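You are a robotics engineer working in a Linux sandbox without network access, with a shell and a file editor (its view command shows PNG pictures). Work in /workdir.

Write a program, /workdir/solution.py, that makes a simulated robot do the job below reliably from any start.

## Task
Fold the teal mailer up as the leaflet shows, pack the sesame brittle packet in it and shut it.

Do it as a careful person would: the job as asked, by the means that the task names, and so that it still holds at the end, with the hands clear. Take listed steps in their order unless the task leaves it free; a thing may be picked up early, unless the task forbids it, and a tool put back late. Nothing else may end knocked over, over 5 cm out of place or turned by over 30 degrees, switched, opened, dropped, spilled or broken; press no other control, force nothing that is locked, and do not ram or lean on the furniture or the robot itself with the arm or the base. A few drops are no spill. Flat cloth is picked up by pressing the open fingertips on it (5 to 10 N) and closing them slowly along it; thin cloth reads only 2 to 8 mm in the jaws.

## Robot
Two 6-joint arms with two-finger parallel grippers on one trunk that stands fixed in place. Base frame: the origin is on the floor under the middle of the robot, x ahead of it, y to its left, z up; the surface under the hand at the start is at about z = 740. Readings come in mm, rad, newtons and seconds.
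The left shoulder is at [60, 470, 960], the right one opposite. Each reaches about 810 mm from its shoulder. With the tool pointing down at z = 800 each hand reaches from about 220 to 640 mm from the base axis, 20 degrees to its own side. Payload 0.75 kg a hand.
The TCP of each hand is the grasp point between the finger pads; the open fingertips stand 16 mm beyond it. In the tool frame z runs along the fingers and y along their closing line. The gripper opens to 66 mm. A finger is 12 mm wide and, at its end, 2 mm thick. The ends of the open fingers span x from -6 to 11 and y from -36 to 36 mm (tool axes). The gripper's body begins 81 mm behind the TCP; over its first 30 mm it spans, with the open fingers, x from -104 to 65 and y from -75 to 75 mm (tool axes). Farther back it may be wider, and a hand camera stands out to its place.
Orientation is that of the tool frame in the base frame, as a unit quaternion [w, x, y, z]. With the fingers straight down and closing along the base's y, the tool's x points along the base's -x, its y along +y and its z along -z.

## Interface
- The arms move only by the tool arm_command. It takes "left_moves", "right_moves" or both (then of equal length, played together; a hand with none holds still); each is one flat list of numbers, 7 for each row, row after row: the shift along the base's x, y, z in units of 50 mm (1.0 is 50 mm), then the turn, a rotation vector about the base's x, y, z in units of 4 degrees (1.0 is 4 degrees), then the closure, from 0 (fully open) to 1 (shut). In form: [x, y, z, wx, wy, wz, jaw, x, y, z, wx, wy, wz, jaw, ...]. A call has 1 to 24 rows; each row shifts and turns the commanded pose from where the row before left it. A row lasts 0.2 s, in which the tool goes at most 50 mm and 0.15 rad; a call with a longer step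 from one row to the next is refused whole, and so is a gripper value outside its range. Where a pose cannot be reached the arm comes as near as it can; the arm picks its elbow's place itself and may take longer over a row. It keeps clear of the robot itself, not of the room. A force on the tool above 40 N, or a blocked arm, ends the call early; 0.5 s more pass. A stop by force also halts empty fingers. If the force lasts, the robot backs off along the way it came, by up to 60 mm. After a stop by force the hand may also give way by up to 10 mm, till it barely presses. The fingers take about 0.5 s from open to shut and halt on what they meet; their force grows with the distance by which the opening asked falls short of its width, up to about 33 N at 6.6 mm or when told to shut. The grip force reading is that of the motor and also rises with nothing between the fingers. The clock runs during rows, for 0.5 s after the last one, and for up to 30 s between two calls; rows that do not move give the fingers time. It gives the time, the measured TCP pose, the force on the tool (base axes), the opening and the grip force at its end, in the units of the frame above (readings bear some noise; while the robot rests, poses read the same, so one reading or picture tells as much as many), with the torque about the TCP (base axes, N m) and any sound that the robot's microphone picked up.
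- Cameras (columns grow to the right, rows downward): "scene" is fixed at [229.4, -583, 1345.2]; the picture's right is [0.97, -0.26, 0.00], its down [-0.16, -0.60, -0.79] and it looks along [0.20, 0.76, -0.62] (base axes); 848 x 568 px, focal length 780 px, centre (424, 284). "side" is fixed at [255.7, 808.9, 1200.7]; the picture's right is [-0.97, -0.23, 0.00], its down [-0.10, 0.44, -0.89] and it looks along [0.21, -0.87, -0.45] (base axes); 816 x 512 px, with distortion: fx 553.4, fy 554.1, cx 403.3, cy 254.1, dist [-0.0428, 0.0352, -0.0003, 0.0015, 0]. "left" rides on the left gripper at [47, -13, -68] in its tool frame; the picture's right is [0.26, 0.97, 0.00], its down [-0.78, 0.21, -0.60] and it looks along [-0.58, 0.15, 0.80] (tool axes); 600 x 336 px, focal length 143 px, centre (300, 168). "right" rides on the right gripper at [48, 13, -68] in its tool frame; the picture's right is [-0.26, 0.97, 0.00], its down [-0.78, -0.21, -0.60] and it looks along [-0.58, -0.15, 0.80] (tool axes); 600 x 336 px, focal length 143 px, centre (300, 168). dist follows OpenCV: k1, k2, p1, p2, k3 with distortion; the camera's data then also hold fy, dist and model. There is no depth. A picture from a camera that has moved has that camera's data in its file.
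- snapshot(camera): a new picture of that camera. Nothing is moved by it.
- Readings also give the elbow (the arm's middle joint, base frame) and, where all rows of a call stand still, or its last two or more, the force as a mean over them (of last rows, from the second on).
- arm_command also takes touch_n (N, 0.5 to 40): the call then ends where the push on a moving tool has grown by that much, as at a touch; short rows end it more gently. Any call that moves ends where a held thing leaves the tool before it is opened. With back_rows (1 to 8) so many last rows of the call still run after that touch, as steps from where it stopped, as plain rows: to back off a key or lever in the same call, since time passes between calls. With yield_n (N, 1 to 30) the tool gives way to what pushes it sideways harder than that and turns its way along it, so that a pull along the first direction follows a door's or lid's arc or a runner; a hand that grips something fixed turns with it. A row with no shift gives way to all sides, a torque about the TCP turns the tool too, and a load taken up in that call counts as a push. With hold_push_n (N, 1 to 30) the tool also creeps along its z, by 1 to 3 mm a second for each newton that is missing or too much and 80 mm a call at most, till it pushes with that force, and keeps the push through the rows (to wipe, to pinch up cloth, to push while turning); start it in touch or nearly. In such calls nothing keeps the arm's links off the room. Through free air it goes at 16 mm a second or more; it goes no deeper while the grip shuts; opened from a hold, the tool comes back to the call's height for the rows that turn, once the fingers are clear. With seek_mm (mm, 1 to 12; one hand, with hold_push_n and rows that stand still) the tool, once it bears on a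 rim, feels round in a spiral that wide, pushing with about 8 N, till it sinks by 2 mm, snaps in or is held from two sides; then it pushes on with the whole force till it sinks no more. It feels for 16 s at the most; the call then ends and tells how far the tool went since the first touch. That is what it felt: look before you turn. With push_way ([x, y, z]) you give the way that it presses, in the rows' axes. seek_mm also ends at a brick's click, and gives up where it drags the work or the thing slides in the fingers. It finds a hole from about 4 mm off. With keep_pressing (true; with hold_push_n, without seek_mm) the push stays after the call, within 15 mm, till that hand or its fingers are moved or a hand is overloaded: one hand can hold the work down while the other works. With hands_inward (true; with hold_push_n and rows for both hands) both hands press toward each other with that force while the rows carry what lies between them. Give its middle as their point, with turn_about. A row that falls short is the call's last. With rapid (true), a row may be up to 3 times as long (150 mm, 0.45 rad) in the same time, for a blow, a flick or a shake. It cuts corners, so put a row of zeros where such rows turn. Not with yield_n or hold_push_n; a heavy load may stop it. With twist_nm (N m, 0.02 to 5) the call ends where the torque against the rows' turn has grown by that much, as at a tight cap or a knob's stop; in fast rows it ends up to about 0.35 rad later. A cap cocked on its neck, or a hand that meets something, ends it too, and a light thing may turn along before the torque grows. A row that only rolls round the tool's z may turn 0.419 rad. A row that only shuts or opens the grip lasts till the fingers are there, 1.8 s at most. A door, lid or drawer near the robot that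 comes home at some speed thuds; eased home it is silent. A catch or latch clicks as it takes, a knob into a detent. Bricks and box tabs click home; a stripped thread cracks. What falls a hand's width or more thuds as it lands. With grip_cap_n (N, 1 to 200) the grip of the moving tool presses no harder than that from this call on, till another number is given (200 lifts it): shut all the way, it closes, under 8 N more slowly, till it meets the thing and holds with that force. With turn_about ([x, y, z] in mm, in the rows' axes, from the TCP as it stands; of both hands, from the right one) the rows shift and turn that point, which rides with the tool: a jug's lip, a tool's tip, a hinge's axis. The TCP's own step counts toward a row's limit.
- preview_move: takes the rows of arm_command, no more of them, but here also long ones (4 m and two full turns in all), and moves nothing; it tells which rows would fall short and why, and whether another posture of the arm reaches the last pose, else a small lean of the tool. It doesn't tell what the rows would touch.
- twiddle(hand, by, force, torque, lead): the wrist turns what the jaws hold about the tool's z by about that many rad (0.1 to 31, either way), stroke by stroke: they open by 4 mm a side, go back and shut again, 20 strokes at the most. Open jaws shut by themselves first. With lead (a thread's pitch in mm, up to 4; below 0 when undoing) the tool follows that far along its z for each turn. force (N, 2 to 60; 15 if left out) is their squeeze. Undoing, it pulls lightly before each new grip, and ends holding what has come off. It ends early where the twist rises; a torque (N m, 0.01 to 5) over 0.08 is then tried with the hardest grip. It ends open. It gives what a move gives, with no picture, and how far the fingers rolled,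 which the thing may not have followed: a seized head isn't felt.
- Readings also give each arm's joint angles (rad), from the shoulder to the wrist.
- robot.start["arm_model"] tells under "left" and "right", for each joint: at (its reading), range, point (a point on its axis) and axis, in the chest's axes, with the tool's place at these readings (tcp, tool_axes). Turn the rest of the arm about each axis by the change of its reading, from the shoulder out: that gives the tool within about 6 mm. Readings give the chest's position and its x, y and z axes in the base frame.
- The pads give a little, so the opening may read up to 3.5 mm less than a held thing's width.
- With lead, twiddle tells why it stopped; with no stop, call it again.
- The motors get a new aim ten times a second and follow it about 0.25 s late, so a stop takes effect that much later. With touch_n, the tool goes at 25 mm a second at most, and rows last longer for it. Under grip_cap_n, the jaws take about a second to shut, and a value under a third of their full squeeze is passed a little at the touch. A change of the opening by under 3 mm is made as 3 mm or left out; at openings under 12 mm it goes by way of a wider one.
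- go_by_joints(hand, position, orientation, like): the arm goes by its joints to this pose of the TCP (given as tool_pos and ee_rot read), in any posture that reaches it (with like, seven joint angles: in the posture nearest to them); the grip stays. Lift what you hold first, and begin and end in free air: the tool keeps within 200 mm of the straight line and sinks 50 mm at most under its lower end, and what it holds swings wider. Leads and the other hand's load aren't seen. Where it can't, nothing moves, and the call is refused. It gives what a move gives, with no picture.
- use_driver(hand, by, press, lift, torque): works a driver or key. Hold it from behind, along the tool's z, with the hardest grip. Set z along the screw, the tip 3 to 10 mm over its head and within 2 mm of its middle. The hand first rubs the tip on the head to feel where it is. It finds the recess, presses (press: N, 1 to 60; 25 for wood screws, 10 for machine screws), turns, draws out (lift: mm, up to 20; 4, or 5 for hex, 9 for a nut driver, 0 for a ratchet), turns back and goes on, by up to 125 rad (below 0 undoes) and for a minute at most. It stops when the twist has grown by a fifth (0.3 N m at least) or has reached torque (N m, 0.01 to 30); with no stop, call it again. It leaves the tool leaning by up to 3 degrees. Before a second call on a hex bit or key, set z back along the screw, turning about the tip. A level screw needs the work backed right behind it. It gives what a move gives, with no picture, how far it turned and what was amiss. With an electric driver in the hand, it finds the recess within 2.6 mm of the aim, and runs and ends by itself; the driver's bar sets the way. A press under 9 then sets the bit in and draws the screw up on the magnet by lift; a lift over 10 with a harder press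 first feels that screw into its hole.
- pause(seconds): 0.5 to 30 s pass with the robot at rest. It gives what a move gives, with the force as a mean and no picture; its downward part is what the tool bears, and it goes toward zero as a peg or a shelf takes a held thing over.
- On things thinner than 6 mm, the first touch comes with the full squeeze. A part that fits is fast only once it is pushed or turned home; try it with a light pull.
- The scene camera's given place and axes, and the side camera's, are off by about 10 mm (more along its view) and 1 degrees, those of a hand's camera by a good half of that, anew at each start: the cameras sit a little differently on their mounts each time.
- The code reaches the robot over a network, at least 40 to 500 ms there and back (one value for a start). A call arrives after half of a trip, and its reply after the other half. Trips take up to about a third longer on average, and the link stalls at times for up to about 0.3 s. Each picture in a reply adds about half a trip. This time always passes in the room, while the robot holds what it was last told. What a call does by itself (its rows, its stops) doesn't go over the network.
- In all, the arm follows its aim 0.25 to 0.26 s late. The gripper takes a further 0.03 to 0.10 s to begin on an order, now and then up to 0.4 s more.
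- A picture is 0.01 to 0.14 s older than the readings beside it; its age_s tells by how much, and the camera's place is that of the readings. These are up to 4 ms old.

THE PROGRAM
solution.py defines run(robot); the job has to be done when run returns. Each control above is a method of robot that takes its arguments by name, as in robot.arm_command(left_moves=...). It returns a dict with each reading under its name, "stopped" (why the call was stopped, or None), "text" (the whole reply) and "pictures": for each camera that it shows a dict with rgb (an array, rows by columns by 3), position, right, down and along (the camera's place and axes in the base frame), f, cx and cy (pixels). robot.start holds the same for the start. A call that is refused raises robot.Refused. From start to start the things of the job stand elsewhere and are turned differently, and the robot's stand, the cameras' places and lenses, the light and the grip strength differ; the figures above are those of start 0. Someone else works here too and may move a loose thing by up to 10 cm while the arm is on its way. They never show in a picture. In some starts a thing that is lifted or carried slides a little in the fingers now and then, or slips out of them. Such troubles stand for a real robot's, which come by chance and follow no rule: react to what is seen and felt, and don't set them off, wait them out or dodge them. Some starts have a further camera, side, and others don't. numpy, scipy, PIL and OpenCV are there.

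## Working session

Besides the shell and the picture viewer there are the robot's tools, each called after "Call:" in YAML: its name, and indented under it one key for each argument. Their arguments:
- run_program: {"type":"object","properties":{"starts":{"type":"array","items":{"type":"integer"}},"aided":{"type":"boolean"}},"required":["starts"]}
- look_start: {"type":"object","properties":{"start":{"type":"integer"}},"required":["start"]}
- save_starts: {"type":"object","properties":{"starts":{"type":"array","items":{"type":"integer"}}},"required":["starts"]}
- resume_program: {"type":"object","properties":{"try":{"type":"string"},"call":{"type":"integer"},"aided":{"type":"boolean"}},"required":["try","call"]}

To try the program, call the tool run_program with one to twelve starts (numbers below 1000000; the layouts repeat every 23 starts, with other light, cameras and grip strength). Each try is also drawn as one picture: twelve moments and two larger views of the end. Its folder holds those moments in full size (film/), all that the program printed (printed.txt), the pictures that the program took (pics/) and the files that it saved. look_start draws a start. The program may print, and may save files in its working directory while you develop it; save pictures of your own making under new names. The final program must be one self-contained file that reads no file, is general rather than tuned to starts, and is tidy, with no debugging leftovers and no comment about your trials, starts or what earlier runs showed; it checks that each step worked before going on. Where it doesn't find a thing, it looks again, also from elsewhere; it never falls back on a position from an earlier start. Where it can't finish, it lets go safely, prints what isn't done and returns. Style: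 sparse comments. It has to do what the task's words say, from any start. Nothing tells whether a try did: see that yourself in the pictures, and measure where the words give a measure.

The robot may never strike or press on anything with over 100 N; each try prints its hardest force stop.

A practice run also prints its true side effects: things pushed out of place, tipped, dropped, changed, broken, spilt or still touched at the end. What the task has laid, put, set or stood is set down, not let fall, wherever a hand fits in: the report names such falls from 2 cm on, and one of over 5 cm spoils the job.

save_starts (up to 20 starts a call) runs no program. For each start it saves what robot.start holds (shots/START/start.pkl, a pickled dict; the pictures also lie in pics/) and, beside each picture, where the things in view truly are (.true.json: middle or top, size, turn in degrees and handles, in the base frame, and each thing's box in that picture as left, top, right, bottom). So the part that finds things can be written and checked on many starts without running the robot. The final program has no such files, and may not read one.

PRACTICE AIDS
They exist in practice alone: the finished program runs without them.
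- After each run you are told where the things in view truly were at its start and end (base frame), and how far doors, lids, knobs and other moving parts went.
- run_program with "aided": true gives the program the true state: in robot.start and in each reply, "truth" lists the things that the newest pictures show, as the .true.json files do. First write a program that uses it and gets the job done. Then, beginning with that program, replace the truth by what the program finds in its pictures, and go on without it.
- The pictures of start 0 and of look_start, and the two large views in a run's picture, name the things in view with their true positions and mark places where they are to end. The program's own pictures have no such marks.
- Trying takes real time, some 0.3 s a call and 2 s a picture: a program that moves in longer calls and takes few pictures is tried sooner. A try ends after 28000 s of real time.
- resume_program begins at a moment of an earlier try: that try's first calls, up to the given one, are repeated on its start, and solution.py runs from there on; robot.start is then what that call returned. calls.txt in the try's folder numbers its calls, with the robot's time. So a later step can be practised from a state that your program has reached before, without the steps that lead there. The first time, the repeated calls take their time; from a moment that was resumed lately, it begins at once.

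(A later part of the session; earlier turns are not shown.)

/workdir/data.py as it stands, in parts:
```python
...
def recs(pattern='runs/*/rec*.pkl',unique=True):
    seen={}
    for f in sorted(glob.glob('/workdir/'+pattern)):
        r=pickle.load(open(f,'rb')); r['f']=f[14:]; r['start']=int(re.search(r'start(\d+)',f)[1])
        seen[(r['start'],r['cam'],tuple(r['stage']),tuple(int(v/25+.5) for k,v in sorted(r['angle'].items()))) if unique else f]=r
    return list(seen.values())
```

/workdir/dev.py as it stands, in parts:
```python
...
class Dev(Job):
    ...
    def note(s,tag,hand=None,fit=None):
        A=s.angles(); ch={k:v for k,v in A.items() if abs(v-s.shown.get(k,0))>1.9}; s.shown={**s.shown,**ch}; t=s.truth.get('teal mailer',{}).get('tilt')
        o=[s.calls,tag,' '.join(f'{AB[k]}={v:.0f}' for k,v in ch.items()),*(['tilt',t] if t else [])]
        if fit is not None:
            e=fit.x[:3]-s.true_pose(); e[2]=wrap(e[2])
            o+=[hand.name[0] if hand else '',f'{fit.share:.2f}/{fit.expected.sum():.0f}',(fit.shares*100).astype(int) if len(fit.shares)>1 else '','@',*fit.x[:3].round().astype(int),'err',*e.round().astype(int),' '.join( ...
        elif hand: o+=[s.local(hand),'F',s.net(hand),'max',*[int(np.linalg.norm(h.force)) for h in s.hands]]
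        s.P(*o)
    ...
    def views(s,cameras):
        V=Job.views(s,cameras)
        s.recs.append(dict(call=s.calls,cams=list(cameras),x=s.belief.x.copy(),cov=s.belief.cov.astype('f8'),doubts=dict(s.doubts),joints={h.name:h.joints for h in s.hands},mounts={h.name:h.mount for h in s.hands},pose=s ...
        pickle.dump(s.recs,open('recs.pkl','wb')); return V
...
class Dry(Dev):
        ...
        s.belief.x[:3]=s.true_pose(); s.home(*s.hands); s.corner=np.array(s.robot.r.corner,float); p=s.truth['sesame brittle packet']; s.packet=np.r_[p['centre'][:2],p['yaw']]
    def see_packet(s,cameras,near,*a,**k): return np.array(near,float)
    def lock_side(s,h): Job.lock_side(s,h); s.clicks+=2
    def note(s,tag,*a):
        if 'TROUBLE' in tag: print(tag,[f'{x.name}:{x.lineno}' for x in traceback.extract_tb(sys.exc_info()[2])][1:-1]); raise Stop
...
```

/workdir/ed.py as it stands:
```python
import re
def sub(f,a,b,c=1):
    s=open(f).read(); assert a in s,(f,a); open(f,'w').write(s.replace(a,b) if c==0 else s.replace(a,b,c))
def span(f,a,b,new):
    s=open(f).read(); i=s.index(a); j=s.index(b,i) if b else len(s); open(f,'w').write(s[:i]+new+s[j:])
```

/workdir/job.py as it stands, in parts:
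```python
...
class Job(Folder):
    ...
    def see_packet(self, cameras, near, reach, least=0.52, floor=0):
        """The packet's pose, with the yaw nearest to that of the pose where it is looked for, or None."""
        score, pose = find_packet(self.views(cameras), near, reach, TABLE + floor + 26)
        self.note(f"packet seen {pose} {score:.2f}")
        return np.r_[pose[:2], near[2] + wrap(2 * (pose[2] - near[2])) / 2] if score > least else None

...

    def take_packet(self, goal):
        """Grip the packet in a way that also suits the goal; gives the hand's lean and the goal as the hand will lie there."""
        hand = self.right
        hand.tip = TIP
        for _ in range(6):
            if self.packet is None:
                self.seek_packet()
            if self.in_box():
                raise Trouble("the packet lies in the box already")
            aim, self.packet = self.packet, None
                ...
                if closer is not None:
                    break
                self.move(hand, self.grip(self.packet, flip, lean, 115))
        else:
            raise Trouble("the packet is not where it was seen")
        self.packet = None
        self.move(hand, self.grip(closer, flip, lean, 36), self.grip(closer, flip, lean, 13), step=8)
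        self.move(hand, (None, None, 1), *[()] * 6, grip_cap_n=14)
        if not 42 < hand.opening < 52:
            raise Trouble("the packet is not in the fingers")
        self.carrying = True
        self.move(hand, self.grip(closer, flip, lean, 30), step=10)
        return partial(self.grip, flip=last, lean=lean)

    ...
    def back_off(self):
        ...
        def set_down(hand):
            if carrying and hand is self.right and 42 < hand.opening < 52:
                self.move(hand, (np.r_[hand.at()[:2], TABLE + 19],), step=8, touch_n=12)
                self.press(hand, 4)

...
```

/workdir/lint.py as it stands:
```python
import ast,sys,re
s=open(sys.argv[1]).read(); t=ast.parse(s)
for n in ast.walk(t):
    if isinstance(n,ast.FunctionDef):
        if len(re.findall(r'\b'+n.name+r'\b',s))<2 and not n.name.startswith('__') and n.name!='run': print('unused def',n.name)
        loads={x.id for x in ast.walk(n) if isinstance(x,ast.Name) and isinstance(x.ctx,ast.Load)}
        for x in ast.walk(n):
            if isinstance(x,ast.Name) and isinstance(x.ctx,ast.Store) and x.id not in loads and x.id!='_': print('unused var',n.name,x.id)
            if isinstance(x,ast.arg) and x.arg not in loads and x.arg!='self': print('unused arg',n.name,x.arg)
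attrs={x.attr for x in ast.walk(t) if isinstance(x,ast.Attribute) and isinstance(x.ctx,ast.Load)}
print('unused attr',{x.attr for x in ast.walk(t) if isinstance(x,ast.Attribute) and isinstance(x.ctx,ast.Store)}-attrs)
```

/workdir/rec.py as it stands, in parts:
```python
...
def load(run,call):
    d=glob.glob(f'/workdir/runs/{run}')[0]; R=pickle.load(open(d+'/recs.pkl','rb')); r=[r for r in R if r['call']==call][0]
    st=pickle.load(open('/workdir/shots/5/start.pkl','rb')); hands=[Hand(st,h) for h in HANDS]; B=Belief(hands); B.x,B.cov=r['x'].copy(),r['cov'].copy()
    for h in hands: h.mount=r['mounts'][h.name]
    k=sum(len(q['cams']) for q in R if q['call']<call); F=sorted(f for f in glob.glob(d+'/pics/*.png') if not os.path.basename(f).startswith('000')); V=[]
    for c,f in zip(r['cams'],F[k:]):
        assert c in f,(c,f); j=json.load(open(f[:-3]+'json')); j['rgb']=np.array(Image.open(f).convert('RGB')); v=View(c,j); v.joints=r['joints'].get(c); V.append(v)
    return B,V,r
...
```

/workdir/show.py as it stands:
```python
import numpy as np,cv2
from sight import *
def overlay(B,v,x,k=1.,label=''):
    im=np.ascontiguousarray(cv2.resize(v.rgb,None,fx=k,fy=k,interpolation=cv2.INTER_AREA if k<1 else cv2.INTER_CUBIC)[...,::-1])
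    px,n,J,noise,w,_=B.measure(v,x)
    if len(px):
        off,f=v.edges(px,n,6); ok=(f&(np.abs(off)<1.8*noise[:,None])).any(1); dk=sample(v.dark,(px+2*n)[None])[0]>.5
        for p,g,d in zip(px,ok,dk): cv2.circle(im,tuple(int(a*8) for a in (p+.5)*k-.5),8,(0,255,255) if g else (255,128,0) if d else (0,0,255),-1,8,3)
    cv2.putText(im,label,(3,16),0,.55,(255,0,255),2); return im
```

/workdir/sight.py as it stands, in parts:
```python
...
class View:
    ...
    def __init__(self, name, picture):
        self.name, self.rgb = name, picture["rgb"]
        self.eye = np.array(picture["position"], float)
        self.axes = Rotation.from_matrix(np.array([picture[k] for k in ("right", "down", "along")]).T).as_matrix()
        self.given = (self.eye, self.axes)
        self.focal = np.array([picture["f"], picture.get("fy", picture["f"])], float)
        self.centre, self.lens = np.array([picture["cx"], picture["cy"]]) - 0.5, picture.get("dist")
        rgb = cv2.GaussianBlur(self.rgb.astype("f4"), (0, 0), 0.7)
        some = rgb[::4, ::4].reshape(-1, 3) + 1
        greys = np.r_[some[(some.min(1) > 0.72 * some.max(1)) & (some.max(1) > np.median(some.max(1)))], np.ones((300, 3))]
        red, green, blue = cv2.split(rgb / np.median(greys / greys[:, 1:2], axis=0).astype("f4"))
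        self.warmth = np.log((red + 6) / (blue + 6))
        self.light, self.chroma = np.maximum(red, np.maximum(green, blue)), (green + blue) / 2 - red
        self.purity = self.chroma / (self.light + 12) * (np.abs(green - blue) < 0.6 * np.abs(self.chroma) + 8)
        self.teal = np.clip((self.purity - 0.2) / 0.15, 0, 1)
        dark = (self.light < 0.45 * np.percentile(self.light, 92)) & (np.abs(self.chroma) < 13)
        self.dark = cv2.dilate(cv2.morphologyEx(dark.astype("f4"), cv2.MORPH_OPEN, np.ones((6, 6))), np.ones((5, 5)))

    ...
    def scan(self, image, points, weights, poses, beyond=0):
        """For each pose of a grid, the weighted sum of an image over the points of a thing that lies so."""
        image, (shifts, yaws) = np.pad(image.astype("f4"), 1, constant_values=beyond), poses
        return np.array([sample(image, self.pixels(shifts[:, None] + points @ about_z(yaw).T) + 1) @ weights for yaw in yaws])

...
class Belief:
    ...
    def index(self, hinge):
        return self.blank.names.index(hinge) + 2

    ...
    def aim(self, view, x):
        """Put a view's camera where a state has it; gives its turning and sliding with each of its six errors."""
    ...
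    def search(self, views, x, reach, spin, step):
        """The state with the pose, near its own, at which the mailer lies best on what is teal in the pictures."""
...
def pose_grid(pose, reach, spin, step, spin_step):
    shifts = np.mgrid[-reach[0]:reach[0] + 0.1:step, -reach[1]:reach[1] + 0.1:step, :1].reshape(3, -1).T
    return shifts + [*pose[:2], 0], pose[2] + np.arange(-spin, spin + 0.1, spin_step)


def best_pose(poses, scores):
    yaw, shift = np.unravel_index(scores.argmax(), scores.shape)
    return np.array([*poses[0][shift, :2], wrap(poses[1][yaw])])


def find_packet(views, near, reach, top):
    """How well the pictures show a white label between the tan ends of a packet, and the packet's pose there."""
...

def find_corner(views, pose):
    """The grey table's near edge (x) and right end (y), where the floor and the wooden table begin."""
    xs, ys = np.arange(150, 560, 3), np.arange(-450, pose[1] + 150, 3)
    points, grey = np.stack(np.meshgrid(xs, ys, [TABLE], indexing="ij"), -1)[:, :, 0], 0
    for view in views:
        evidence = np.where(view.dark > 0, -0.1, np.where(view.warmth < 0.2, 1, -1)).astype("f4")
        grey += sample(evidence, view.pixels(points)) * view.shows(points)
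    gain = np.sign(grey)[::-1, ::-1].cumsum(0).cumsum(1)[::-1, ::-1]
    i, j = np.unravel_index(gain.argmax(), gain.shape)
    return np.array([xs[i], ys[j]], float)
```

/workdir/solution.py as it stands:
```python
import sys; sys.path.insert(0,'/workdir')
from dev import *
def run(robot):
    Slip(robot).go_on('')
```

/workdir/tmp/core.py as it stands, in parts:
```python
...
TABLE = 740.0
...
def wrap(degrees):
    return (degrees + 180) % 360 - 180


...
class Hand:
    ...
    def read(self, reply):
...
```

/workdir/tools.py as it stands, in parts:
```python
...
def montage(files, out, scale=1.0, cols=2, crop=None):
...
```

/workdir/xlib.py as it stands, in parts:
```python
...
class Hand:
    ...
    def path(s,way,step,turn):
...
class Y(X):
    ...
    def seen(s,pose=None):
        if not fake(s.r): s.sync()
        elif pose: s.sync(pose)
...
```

View /workdir/tmp/a.png

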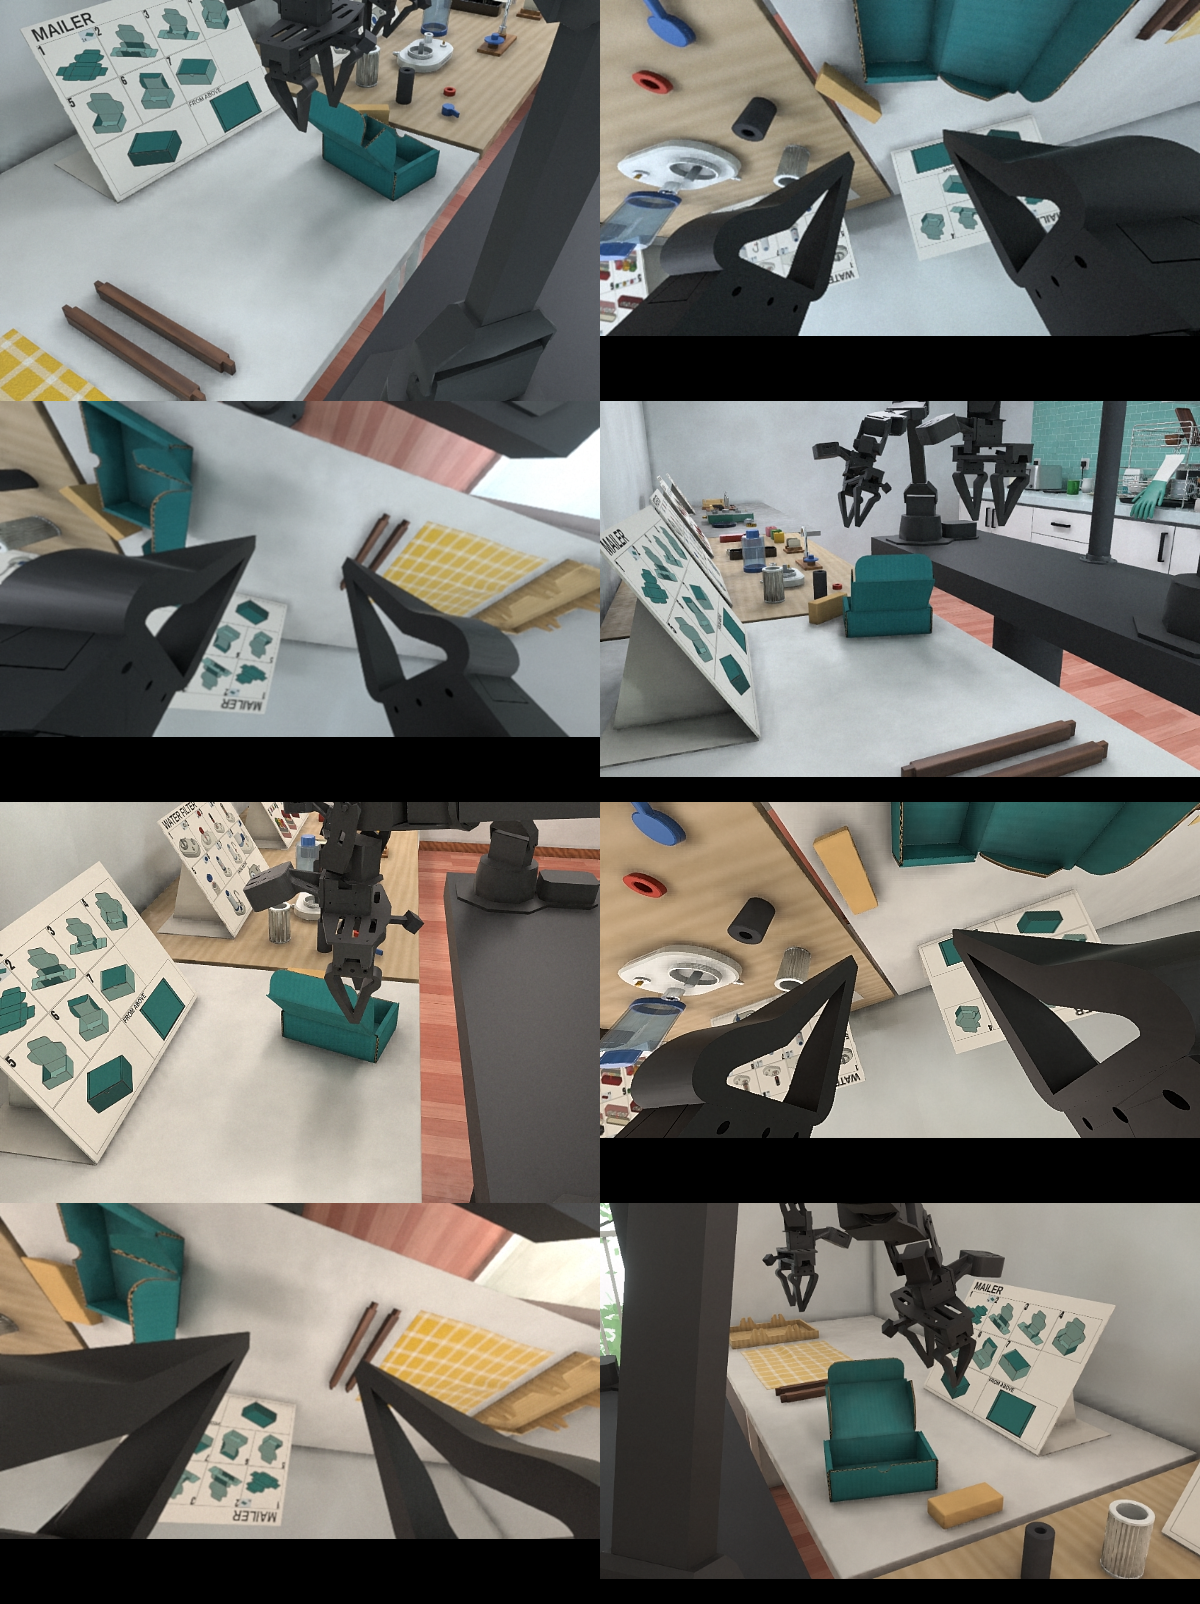

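```bash
cd /workdir && python3 - <<'E'
from ed import sub
sub('sight.py','''        self.warmth = np.log((red + 6) / (blue + 6))
''','''        self.warmth, self.yellow = np.log((red + 6) / (blue + 6)), np.log((np.minimum(red, green) + 6) / (blue + 6))
''')
sub('sight.py','''def find_corner(views, pose):
''','''def find_block(view, near, reach, floor, width, height):
    """How well a picture shows the plain tan outline of a packet that has tumbled off its label, and its pose there."""
    def mean(us, vs, z):
        points = np.array([(u, v, floor + z) for u in us for v in vs])
        return view.scan(tan, points, np.full(len(points), 1 / len(points)), poses)
    tan, poses = np.clip(view.yellow, 0, 0.7) * (1 - view.dark), pose_grid(np.array([*near[:2], 0]), reach, 85, 4, 10)
    for gap in (5, 1.5):
        u, v, along = 52 - gap, width / 2 - gap, (-40, -20, 0, 20, 40)
        inside = [mean(along, (-v / 2, v / 2), height), mean((-u, u), (-v, v), 0) / 2 + mean((-u, 0, u), (-v, v), height) / 2]
        rims = [rim for s in (-1, 1) for rim in ((along, [s * (v + 2 * gap)]), ([s * (u + 2 * gap)], (-v, 0, v)))]
        outside = [np.minimum(mean(*rim, 0), mean(*rim, height)) for rim in rims]
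        scores = np.minimum(*inside) - (np.max(outside, 0) + np.mean(outside, 0)) / 2
        pose = best_pose(poses, scores)
        poses = pose_grid(pose, (6, 6), 9, 0.75, 1)
    return scores.max(), pose


def find_corner(views, pose):
''')
E
cat > tmp/t3.py <<'E'
import sys,time,re; sys.path.insert(0,'/workdir')
from rec import *
for d in sys.argv[1:]:
    d,lo,hi=d.split(':'); R=pickle.load(open(f'runs/{d}/recs.pkl','rb')); log=open(f'runs/{d}/log.txt').read()
    for r in R:
        if 'see_packet' not in r['stage'] or not int(lo)<=r['call']<=int(hi): continue
        m=re.search(rf"\n{r['call']} packet seen.*\n +true \[([^\]]*)\] (\S+) (\S+)",log); T=np.array(m[1].split(','),float); yaw=float(m[2])
        B,V,_=load(d,r['call']); [B.aim(v,B.x) for v in V]; o=[]; t=time.time()
        for v in V:
            if v.name=='left': continue
            for size in((48,26),(26,48)):
                s,p=find_block(v,(470,-30,0),(220,270),TABLE,*size); e=p-[*T[:2],yaw]; e[2]=wrap(2*e[2])/2
                o.append(f'{v.name[:2]}{size[0]} {100*s:.0f}'+str(e.round().astype(int).tolist()).replace(' ',''))
        print(d[-4:],r['call'],'tilt',m[3],*o,round(time.time()-t,1),flush=True)
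E
python3 tmp/t3.py 071_start4602:440:490 071_start4604:490:540 071_start4620:0:999 071_start4613:440:999
```

```text
4602 445 tilt 0 ri48 6[27,13,-52] ri26 6[-24,-65,71] 2.1
4602 447 tilt 0 ri48 9[-21,-62,78] ri26 9[-25,-66,69] 1.7
4602 475 tilt 90 sc48 10[-20,-67,-8] sc26 14[-48,-7,-26] ri48 6[11,-6,-21] ri26 12[4,-8,-2] si48 10[-24,-69,56] si26 19[42,52,43] 6.2
4602 480 tilt 90 sc48 9[-15,-61,-66] sc26 15[-51,6,-41] ri48 7[10,-19,1] ri26 16[3,-11,-1] si48 11[-23,-67,51] si26 20[30,54,56] 5.9
4602 485 tilt 90 sc48 9[-20,-67,-8] sc26 15[-47,3,-40] ri48 8[12,-25,-6] ri26 12[8,-17,-5] si48 10[-36,-76,56] si26 20[36,54,49] 5.1
4602 490 tilt 90 sc48 9[-20,-67,-8] sc26 14[-47,-15,-16] ri48 6[11,-11,21] ri26 15[4,-7,-3] si48 11[-23,-67,52] si26 21[45,51,45] 4.9
4604 494 tilt 0 ri48 9[-72,-49,43] ri26 7[49,-33,-75] 1.6
4604 496 tilt 0 ri48 10[2,-19,7] ri26 9[36,-41,-89] 2.0
4604 525 tilt 180 sc48 9[32,-11,-31] sc26 13[32,-24,39] ri48 12[2,-8,0] ri26 6[3,-3,7] si48 18[1,-7,1] si26 18[2,-22,9] 6.3
4604 530 tilt 180 sc48 9[34,-11,-31] sc26 14[31,-24,40] ri48 21[-2,-8,0] ri26 7[-2,-12,-5] si48 18[1,-7,1] si26 18[2,-22,9] 6.1
4604 535 tilt 180 sc48 9[34,-11,-31] sc26 14[32,-24,39] ri48 16[2,-10,-2] ri26 15[2,-2,1] si48 17[1,-7,1] si26 18[2,-22,9] 6.2
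4604 540 tilt 180 sc48 10[34,-11,-31] sc26 13[31,-24,40] ri48 14[2,-7,0] ri26 6[2,-1,7] si48 17[2,-7,2] si26 18[2,-22,9] 6.1
4620 12 tilt 0 sc48 12[27,1,34] sc26 14[-43,-47,52] ri48 5[-73,-22,-23] ri26 9[-67,-14,-45] si48 11[-11,17,15] si26 16[-53,97,35] 5.9
4620 14 tilt 0 ri48 7[-2,4,0] ri26 5[4,-20,-21] 1.8
4620 16 tilt 0 ri48 8[0,0,-1] ri26 9[-29,-56,69] 1.8
4620 42 tilt 0 sc48 11[6,-22,-24] sc26 14[-52,-67,23] ri48 6[-15,10,21] ri26 9[-69,-19,-49] si48 13[-25,53,0] si26 16[-51,100,30] 5.8
4620 44 tilt 0 ri48 7[4,-6,2] ri26 10[-8,11,0] 1.9
4620 46 tilt 0 ri48 10[43,-3,86] ri26 9[-17,-48,89] 1.9
4620 55 tilt 0 ri48 9[2,40,-78] ri26 6[-21,-56,78] 1.8
4620 476 tilt 0 ri48 7[-14,-51,79] ri26 10[-1,17,-22] 1.9
4620 478 tilt 0 ri48 8[23,14,-50] ri26 9[-17,-64,78] 1.9
4620 506 tilt 0 sc48 13[3,-20,-19] sc26 12[35,-16,29] ri48 7[-69,-42,9] ri26 9[-59,-10,-66] si48 9[198,-46,-25] si26 10[163,32,-24] 6.0
4620 508 tilt 0 ri48 12[2,-4,0] ri26 6[-7,14,15] 1.6
4620 510 tilt 0 ri48 14[3,-4,-1] ri26 11[-18,-45,-66] 1.6
4620 525 tilt 0 ri48 8[4,0,6] ri26 11[21,-1,-31] 1.4
4613 452 tilt 0 sc48 6[303,-242,3] sc26 11[292,-258,2] ri48 9[-40,-15,84] ri26 11[14,-49,69] si48 7[284,-282,-50] si26 7[-45,-218,25] 5.5
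```

```bash
cd /workdir && grep -A12 -h "brittle" shots/23008/pics/000_scene.true.json | tr -d ' \n' | cut -c1-300; echo; cat > tmp/t4.py <<'E'
import sys; sys.path.insert(0,'/workdir')
from rec import *
ims=[]
for a in sys.argv[1:]:
    run,call=a.split(':'); B,V,r=load(run,int(call)); v=[v for v in V if v.name=='right'][0]
    for im in (v.yellow,): ims.append(cv2.applyColorMap(np.clip(im*255,0,255).astype('u1'),cv2.COLORMAP_TURBO)[:230,100:500])
montage(ims,'/workdir/tmp/a.png',1.4,2)
E
python3 tmp/t4.py 071_start4602:475 071_start4602:490 071_start4604:525 071_start4604:540 071_start4604:494 071_start4602:445
```

```text
{"time_s":0.0,"things":[{"name":"tealmailer","centre":[406.0,178.0,741.0],"size":[171.0,108.0,3.0],"yaw":-14.0,"tilt":0,"foot_top_z":[740.0,743.0],"box":[344,283,421,361]},{"name":"sesamebrittlepacket","centre":[336.0,-45.0,753.0],"size":[105.0,48.0,26.0],"yaw":126.0,"tilt":0,"foot_top_z":[740.0,766
```

View /workdir/tmp/a.png

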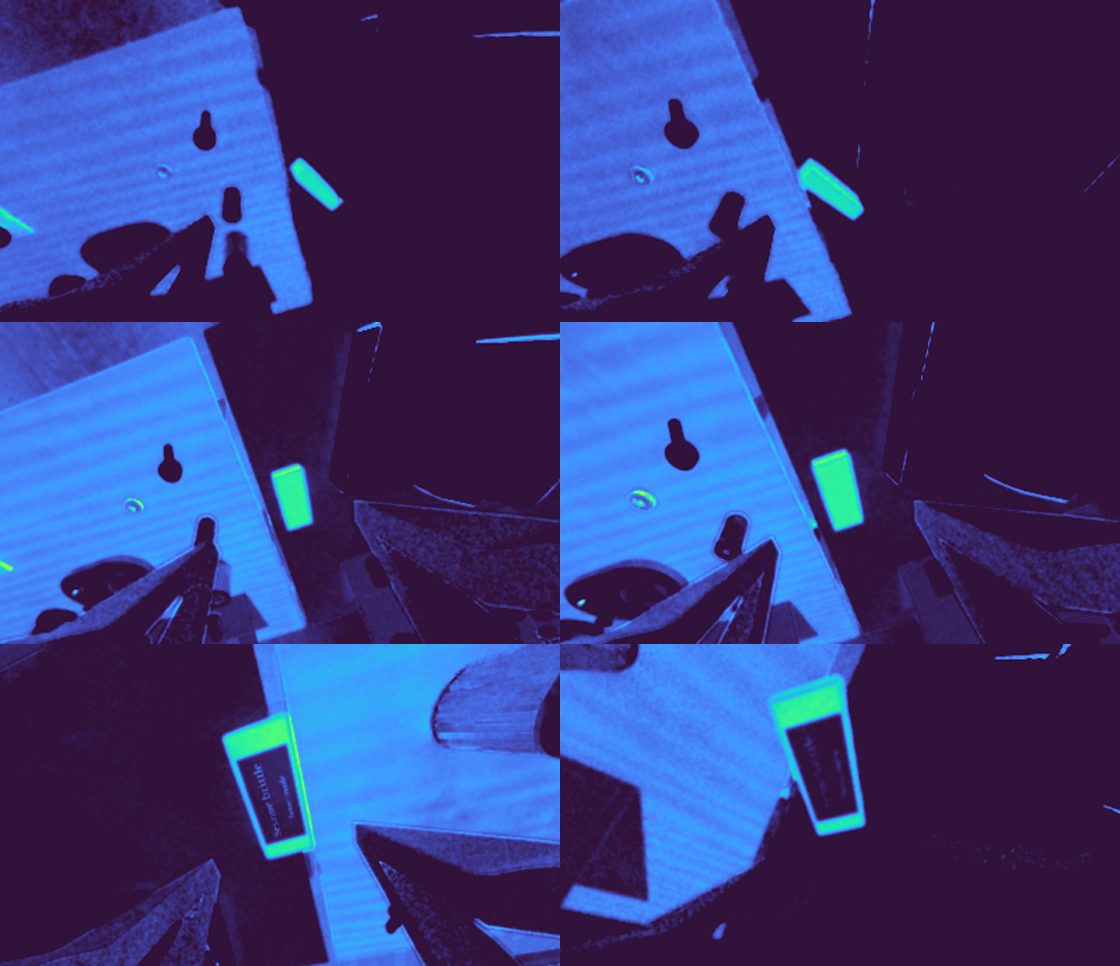

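```bash
cd /workdir && python3 - <<'E'
s=open('sight.py').read(); a=s.index('def find_block'); b=s.index('def find_corner')
s=s[:a]+'''def find_block(view, near, reach, floor, width, height):
    """How well a picture shows the plain tan outline of a packet that lies label down or aside, and its pose there."""
    def mean(us, vs, z):
        points = np.array([(u, v, floor + z) for u in us for v in vs])
        return view.scan(tan, points, np.full(len(points), 1 / len(points)), poses)

    def contrast(gap):
        u, v, along = 52 - gap, width / 2 - gap, (-40, -20, 0, 20, 40)
        rims = [rim for s in (-1, 1) for rim in ((along, [s * (v + 2 * gap)]), ([s * (u + 2 * gap)], (-v, 0, v)))]
        outside = sum(np.minimum(mean(*rim, 0), mean(*rim, height)) for rim in rims)
        inside = mean((-u, 0, u), (-v, v), 0) + mean((-u, 0, u), (-v, v), height) + mean(along[1:4], (-v / 2, v / 2), height)
        return inside - 2 - outside / 2
    tan = np.clip((view.yellow - 0.18) / 0.2, 0, 1) * (1 - view.dark)
    poses = pose_grid(np.array([*near[:2], 0]), reach, 85, 4, 10)
    poses = pose_grid(best_pose(poses, contrast(4)), (6, 6), 9, 0.75, 1)
    scores = contrast(6) + 0.3 * contrast(2)
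    return scores.max() / 1.3, best_pose(poses, scores)


'''+s[b:]
open('sight.py','w').write(s)
E
sed -i "s/if v.name=='left': continue/if v.name!='right': continue/" tmp/t3.py; python3 tmp/t3.py 071_start4602:440:490 071_start4604:490:540 071_start4620:0:999 071_start4613:440:999
```

```text
4602 445 tilt 0 ri48 -96[-27,-39,7] ri26 -86[-26,-44,-23] 2.2
4602 447 tilt 0 ri48 -90[-27,-37,6] ri26 -87[-37,-36,29] 1.6
4602 475 tilt 90 ri48 -93[7,-3,19] ri26 -21[4,-8,-1] 1.5
4602 480 tilt 90 ri48 -34[8,-12,-7] ri26 14[4,-10,1] 1.5
4602 485 tilt 90 ri48 4[12,-21,3] ri26 -6[3,-11,0] 1.7
4602 490 tilt 90 ri48 -65[8,-3,7] ri26 -27[3,-7,0] 1.6
4604 494 tilt 0 ri48 -89[42,-5,11] ri26 -68[42,-15,27] 1.7
4604 496 tilt 0 ri48 -80[44,-6,9] ri26 -72[42,-12,31] 1.7
4604 525 tilt 180 ri48 51[0,-8,1] ri26 16[2,-4,2] 1.7
4604 530 tilt 180 ri48 80[-2,-9,0] ri26 23[-2,-12,0] 1.7
4604 535 tilt 180 ri48 66[-1,-9,0] ri26 58[2,-2,0] 1.7
4604 540 tilt 180 ri48 62[0,-7,1] ri26 15[2,0,2] 1.7
4620 12 tilt 0 ri48 -109[-34,-19,0] ri26 -103[-66,-18,-42] 1.7
4620 14 tilt 0 ri48 -97[-39,-21,7] ri26 -86[-44,-14,30] 1.8
4620 16 tilt 0 ri48 -95[-43,-23,4] ri26 -77[-36,-25,-24] 1.8
4620 42 tilt 0 ri48 -113[-33,-26,0] ri26 -107[-67,-19,-50] 1.7
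4620 44 tilt 0 ri48 -99[-36,-22,-6] ri26 -93[-42,-16,21] 1.7
4620 46 tilt 0 ri48 -77[-36,1,-86] ri26 -73[-41,-21,32] 1.6
4620 55 tilt 0 ri48 -85[-4,-36,-90] ri26 -80[-25,-36,-22] 1.8
4620 476 tilt 0 ri48 -95[-28,-34,-16] ri26 -74[-44,-22,-87] 1.7
4620 478 tilt 0 ri48 -88[-25,-34,7] ri26 -93[-5,6,4] 1.9
4620 506 tilt 0 ri48 -108[-34,-22,2] ri26 -109[-58,-22,86] 1.6
4620 508 tilt 0 ri48 -103[-41,-23,8] ri26 -97[-34,-28,29] 1.8
4620 510 tilt 0 ri48 -93[-41,-22,6] ri26 -74[-41,-17,34] 1.7
4620 525 tilt 0 ri48 -110[-34,-16,79] ri26 -89[-40,-1,-22] 1.7
4613 452 tilt 0 ri48 -84[-35,-5,89] ri26 -64[-44,-8,-76] 1.7
```

```bash
cd /workdir && python3 - <<'E'
from ed import sub
sub('sight.py','return inside - 2 - outside / 2','return inside - outside / 2')
sub('sight.py','''    scores = contrast(6) + 0.3 * contrast(2)
    return scores.max() / 1.3, best_pose(poses, scores)''','''    scores = 0.75 * contrast(6) + 0.25 * contrast(2)
    return scores.max(), best_pose(poses, scores)''')
sub('job.py','''        score, pose = find_packet(self.views(cameras), near, reach, TABLE + floor + 26)
        self.note(f"packet seen {pose} {score:.2f}")
''','''        views = self.views(cameras)
        score, pose = find_packet(views, near, reach, TABLE + floor + 26)
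        self.note(f"packet seen {pose} {score:.2f}")
        if score < 0.7:
            plain = max((find_block(views[cameras.index("right")], near, reach, TABLE + floor, *size)
                         for size in ((48, 26), (26, 48))), key=lambda found: found[0])
            self.note(f"block seen {plain[1]} {plain[0]:.2f}")
            score, pose = plain if plain[0] > 1.55 else (score, pose)
''')
sub('job.py','''        if not 42 < hand.opening < 52:
''','''        if not self.grips_packet():
''')
sub('job.py','''hand is self.right and 42 < hand.opening < 52:''','''hand is self.right and self.grips_packet():''')
sub('job.py','''    def take_packet(self, goal):
''','''    def grips_packet(self):
        return 42 < self.right.opening < 52 or 21 < self.right.opening < 29

    def take_packet(self, goal):
''')
E
./sol "" 071_start4602:470 071_start4604:520; ls runs/071_start4602/ck4* runs/071_start4604/ck5*
```

```text
runs/071_start4602/ck410.pkl
runs/071_start4602/ck432.pkl
runs/071_start4602/ck470.pkl
runs/071_start4604/ck520.pkl
runs/071_start4604/ck553.pkl
runs/071_start4604/ck586.pkl
```

Call:
resume_program:
  try: "071_start4602"
  call: 470
  aided: true

```text
start 4602: the program ran to its end; ended at 862 s after 73 calls; force stops 0; side effects: none; picture: runs/072_start4602/film.png
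truly, at the start (base frame, mm): teal mailer middle [410.0, 189.0, 741.0], turned 6.0 degrees; sesame brittle packet middle [400.0, -60.0, 753.0], turned -159.0 degrees; teal mailer inside top [409.0, 193.0, 743.0], turned 6.0 degrees; teal mailer left front ear middle [312.0, 99.0, 741.0], turned to -0.0 degrees (shut 90.0, open 0.0); teal mailer front wall middle [418.0, 109.0, 741.0], turned to 0.0 degrees (shut 90.0, open 0.0); teal mailer left outer wall middle [298.0, 177.0, 741.0], turned to -0.0 degrees (shut 90.0, open 0.0); carbon cartridge middle [445.0, -265.0, 776.0], turned 90.0 degrees; teal mailer lid middle [393.0, 347.0, 741.0], turned to -0.0 degrees (shut 90.0, open 0.0); teal mailer left wall top middle [268.0, 174.0, 741.0], turned to -0.0 degrees (shut 90.0, open 0.0); filter lever middle [336.0, -260.0, 749.0], turned -120.0 degrees; teal mailer back wall middle [401.0, 269.0, 741.0], turned to -0.0 degrees (shut 90.0, open 0.0); teal mailer right front ear middle [523.0, 121.0, 741.0], turned to -0.0 degrees (shut 90.0, open 0.0); teal mailer left inner wall middle [239.0, 171.0, 741.0], turned to -0.0 degrees (shut 90.0, open 0.0); teal mailer left lid wing middle [300.0, 339.0, 741.0], turned to 0.0 degrees (shut 90.0, open 0.0); teal mailer tuck flap middle [386.0, 422.0, 741.0], turned to -0.0 degrees (shut 90.0, open 0.0); teal mailer left back ear middle [296.0, 256.0, 741.0], turned to 0.0 degrees (shut 90.0, open 0.0)
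truly, at the end (base frame, mm): teal mailer middle [367.0, -15.0, 741.0], turned -14.0 degrees; teal mailer inside top [368.0, -11.0, 743.0], turned -14.0 degrees; teal mailer lid middle [368.0, -14.0, 793.0], turned to 91.2 degrees (shut 90.0, open 0.0); teal mailer tuck flap middle [355.0, -64.0, 769.0], turned to 88.3 degrees (shut 90.0, open 0.0); teal mailer front wall middle [354.0, -67.0, 768.0], turned to 89.4 degrees (shut 90.0, open 0.0); teal mailer right wall top middle [448.0, -35.0, 795.0], turned to 82.3 degrees (shut 90.0, open 0.0); teal mailer left wall top middle [287.0, 6.0, 795.0], turned to 82.1 degrees (shut 90.0, open 0.0); teal mailer right lid wing middle [439.0, -32.0, 774.0], turned to 91.5 degrees (shut 90.0, open 0.0); teal mailer back wall middle [381.0, 37.0, 768.0], turned to 90.4 degrees (shut 90.0, open 0.0); teal mailer left lid wing middle [295.0, 4.0, 774.0], turned to 90.5 degrees (shut 90.0, open 0.0); teal mailer right inner wall middle [444.0, -34.0, 769.0], turned to 96.9 degrees (shut 90.0, open 0.0); teal mailer left front ear middle [280.0, -24.0, 767.0], turned to 89.5 degrees (shut 90.0, open 0.0); teal mailer left inner wall middle [291.0, 5.0, 769.0], turned to 97.0 degrees (shut 90.0, open 0.0); teal mailer right outer wall middle [451.0, -36.0, 768.0], turned to 89.5 degrees (shut 90.0, open 0.0); teal mailer left outer wall middle [284.0, 7.0, 768.0], turned to 89.5 degrees (shut 90.0, open 0.0); teal mailer right back ear middle [455.0, -6.0, 767.0], turned to 89.5 degrees (shut 90.0, open 0.0)
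truly, parts that move: teal mailer left front ear turns from 90 (shut) to 0 (open) degrees: -0 at the start, -9.6 to 152.5 on the way, 89.5 at the end; teal mailer front wall turns from 90 (shut) to 0 (open) degrees: 0 at the start, 0 to 139.3 on the way, 89.4 at the end; teal mailer left outer wall turns from 90 (shut) to 0 (open) degrees: -0 at the start, -0 to 90.5 on the way, 89.5 at the end; teal mailer lid turns from 90 (shut) to 0 (open) degrees: -0 at the start, -75.3 to 91.5 on the way, 91.2 at the end; teal mailer left wall top turns from 90 (shut) to 0 (open) degrees: -0 at the start, -0.1 to 99.4 on the way, 82.1 at the end; teal mailer back wall turns from 90 (shut) to 0 (open) degrees: -0 at the start, -0.7 to 160.9 on the way, 90.4 at the end; teal mailer right front ear turns from 90 (shut) to 0 (open) degrees: -0 at the start, -9.6 to 157.7 on the way, 89.5 at the end; teal mailer left inner wall turns from 90 (shut) to 0 (open) degrees: -0 at the start, -0.1 to 110.4 on the way, 97 at the end
```

Call:
resume_program:
  try: "071_start4604"
  call: 520
  aided: true

```text
start 4604: the program ran to its end; ended at 1042 s after 75 calls; force stops 0; side effects: none; picture: runs/073_start4604/film.png
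truly, at the start (base frame, mm): teal mailer middle [374.0, 102.0, 741.0], turned -125.0 degrees; sesame brittle packet middle [358.0, -127.0, 753.0], turned 17.0 degrees; teal mailer inside top [378.0, 100.0, 743.0], turned -125.0 degrees; teal mailer right back ear middle [379.0, -30.0, 741.0], turned to 0.0 degrees (shut 90.0, open 0.0); teal mailer right wall top middle [293.0, -15.0, 741.0], turned to 0.0 degrees (shut 90.0, open 0.0); teal mailer right inner wall middle [277.0, -39.0, 741.0], turned to 0.0 degrees (shut 90.0, open 0.0); teal mailer right outer wall middle [310.0, 10.0, 741.0], turned to -0.0 degrees (shut 90.0, open 0.0); teal mailer right lid wing middle [453.0, -66.0, 741.0], turned to 0.0 degrees (shut 90.0, open 0.0); teal mailer back wall middle [441.0, 56.0, 741.0], turned to -0.0 degrees (shut 90.0, open 0.0); teal mailer right front ear middle [249.0, 60.0, 741.0], turned to -0.0 degrees (shut 90.0, open 0.0); teal mailer lid middle [506.0, 12.0, 741.0], turned to -0.0 degrees (shut 90.0, open 0.0); teal mailer front wall middle [308.0, 148.0, 741.0], turned to 0.0 degrees (shut 90.0, open 0.0); teal mailer left front ear middle [369.0, 234.0, 741.0], turned to -0.0 degrees (shut 90.0, open 0.0); teal mailer left outer wall middle [438.0, 195.0, 741.0], turned to -0.0 degrees (shut 90.0, open 0.0); teal mailer tuck flap middle [567.0, -31.0, 741.0], turned to -0.0 degrees (shut 90.0, open 0.0); carbon cartridge middle [445.0, -315.0, 776.0], turned 90.0 degrees
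truly, at the end (base frame, mm): teal mailer middle [372.0, -25.0, 741.0], turned -16.0 degrees; teal mailer inside top [373.0, -21.0, 743.0], turned -16.0 degrees; teal mailer lid middle [372.0, -25.0, 792.0], turned to 91.5 degrees (shut 90.0, open 0.0); teal mailer front wall middle [357.0, -77.0, 768.0], turned to 89.4 degrees (shut 90.0, open 0.0); teal mailer tuck flap middle [358.0, -75.0, 767.0], turned to 88.0 degrees (shut 90.0, open 0.0); teal mailer right wall top middle [452.0, -49.0, 795.0], turned to 81.6 degrees (shut 90.0, open 0.0); teal mailer left wall top middle [293.0, -2.0, 795.0], turned to 79.6 degrees (shut 90.0, open 0.0); teal mailer right inner wall middle [448.0, -48.0, 769.0], turned to 97.6 degrees (shut 90.0, open 0.0); teal mailer back wall middle [387.0, 26.0, 768.0], turned to 91.0 degrees (shut 90.0, open 0.0); teal mailer left lid wing middle [302.0, -4.0, 773.0], turned to 92.9 degrees (shut 90.0, open 0.0); teal mailer left front ear middle [284.0, -32.0, 767.0], turned to 89.5 degrees (shut 90.0, open 0.0); teal mailer right outer wall middle [455.0, -50.0, 768.0], turned to 89.5 degrees (shut 90.0, open 0.0); teal mailer left inner wall middle [297.0, -3.0, 770.0], turned to 99.5 degrees (shut 90.0, open 0.0); teal mailer left outer wall middle [290.0, -1.0, 768.0], turned to 89.6 degrees (shut 90.0, open 0.0); filter lever middle [336.0, -309.0, 749.0], turned -120.0 degrees; carbon cartridge middle [445.0, -315.0, 776.0], turned 90.0 degrees
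truly, parts that move: teal mailer right back ear turns from 90 (shut) to 0 (open) degrees: 0 at the start, -26.3 to 152.1 on the way, 89.5 at the end; teal mailer right wall top turns from 90 (shut) to 0 (open) degrees: 0 at the start, -0.2 to 99.3 on the way, 81.6 at the end; teal mailer right inner wall turns from 90 (shut) to 0 (open) degrees: 0 at the start, 0 to 106.7 on the way, 97.6 at the end; teal mailer right outer wall turns from 90 (shut) to 0 (open) degrees: -0 at the start, -0.8 to 90.5 on the way, 89.5 at the end; teal mailer right lid wing turns from 90 (shut) to 0 (open) degrees: 0 at the start, 0 to 157.7 on the way, 90.8 at the end; teal mailer back wall turns from 90 (shut) to 0 (open) degrees: -0 at the start, -0.2 to 147.1 on the way, 91 at the end; teal mailer right front ear turns from 90 (shut) to 0 (open) degrees: -0 at the start, -6.6 to 155.8 on the way, 89.5 at the end; teal mailer lid turns from 90 (shut) to 0 (open) degrees: -0 at the start, -75.7 to 91.5 on the way, 91.5 at the end
```

```bash
cd /workdir; grep -hE "packet|block|TROUBLE|LEFT" runs/07[23]*/log.txt | cut -c1-110; grep -h END runs/07[23]*/log.txt | sed 's/{.*}//'; python3 build.py; python3 lint.py solution.py; cp solution.py tmp/final_v2.py; tail -5 runs/067_start2315/calls.txt | cut -c1-150
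```

```text
== 470 the packet inside try 0 cpu 0 [ 237. -162.]
475 packet seen [ 515.  -150.2   94. ] 0.44 
475 block seen [ 462.  -127.2   30. ] 1.71 
477 packet seen [ 524.2 -147.2  -76. ] 0.40 
477 block seen [ 469.5 -123.8   31. ] 2.23 
479 packet seen [ 487.5 -133.8   40. ] 0.19 
479 block seen [ 470.2 -123.    31. ] 2.35 
492 packet down 25.8  [-2.5 -7.9 12.8] F [ -3 -11  12] max 3 16
494 packet seen [384.3 -28.9 -16. ] 0.14 
494 block seen [370.3 -23.4 -14. ] 2.31 
LEFT []
== 520 the packet inside try 0 cpu 0 [ 237. -216.]
525 packet seen [ 455.  -200.8   41. ] 0.51 
525 block seen [ 452.2 -164.5    0. ] 2.51 
528 packet seen [ 460.8 -208.8  -20. ] 0.35 
528 block seen [ 448.8 -161.8   -1. ] 2.86 
530 packet seen [ 450.5 -155.8   -1. ] 0.18 
530 block seen [ 450.2 -162.5   -1. ] 2.94 
543 packet down 47.6  [-2.5 -5.8 11.6] F [ -7 -18  11] max 1 22
545 packet seen [369.  -26.1 -15. ] 0.28 lid=-41
545 block seen [370.2 -18.4 -14. ] 2.87 
LEFT []
END 543 [367. -15. -14.]  [364.0, -21.0, 767.0]
END 595 [372. -25. -16.]  [366.0, -28.0, 756.0]
1644 lines, longest 132
unused attr set()
527 846.1 s arm_command
528 847.0 s go_by_joints
529 848.2 s arm_command
530 849.6 s arm_command
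531 852.4 s arm_command
```

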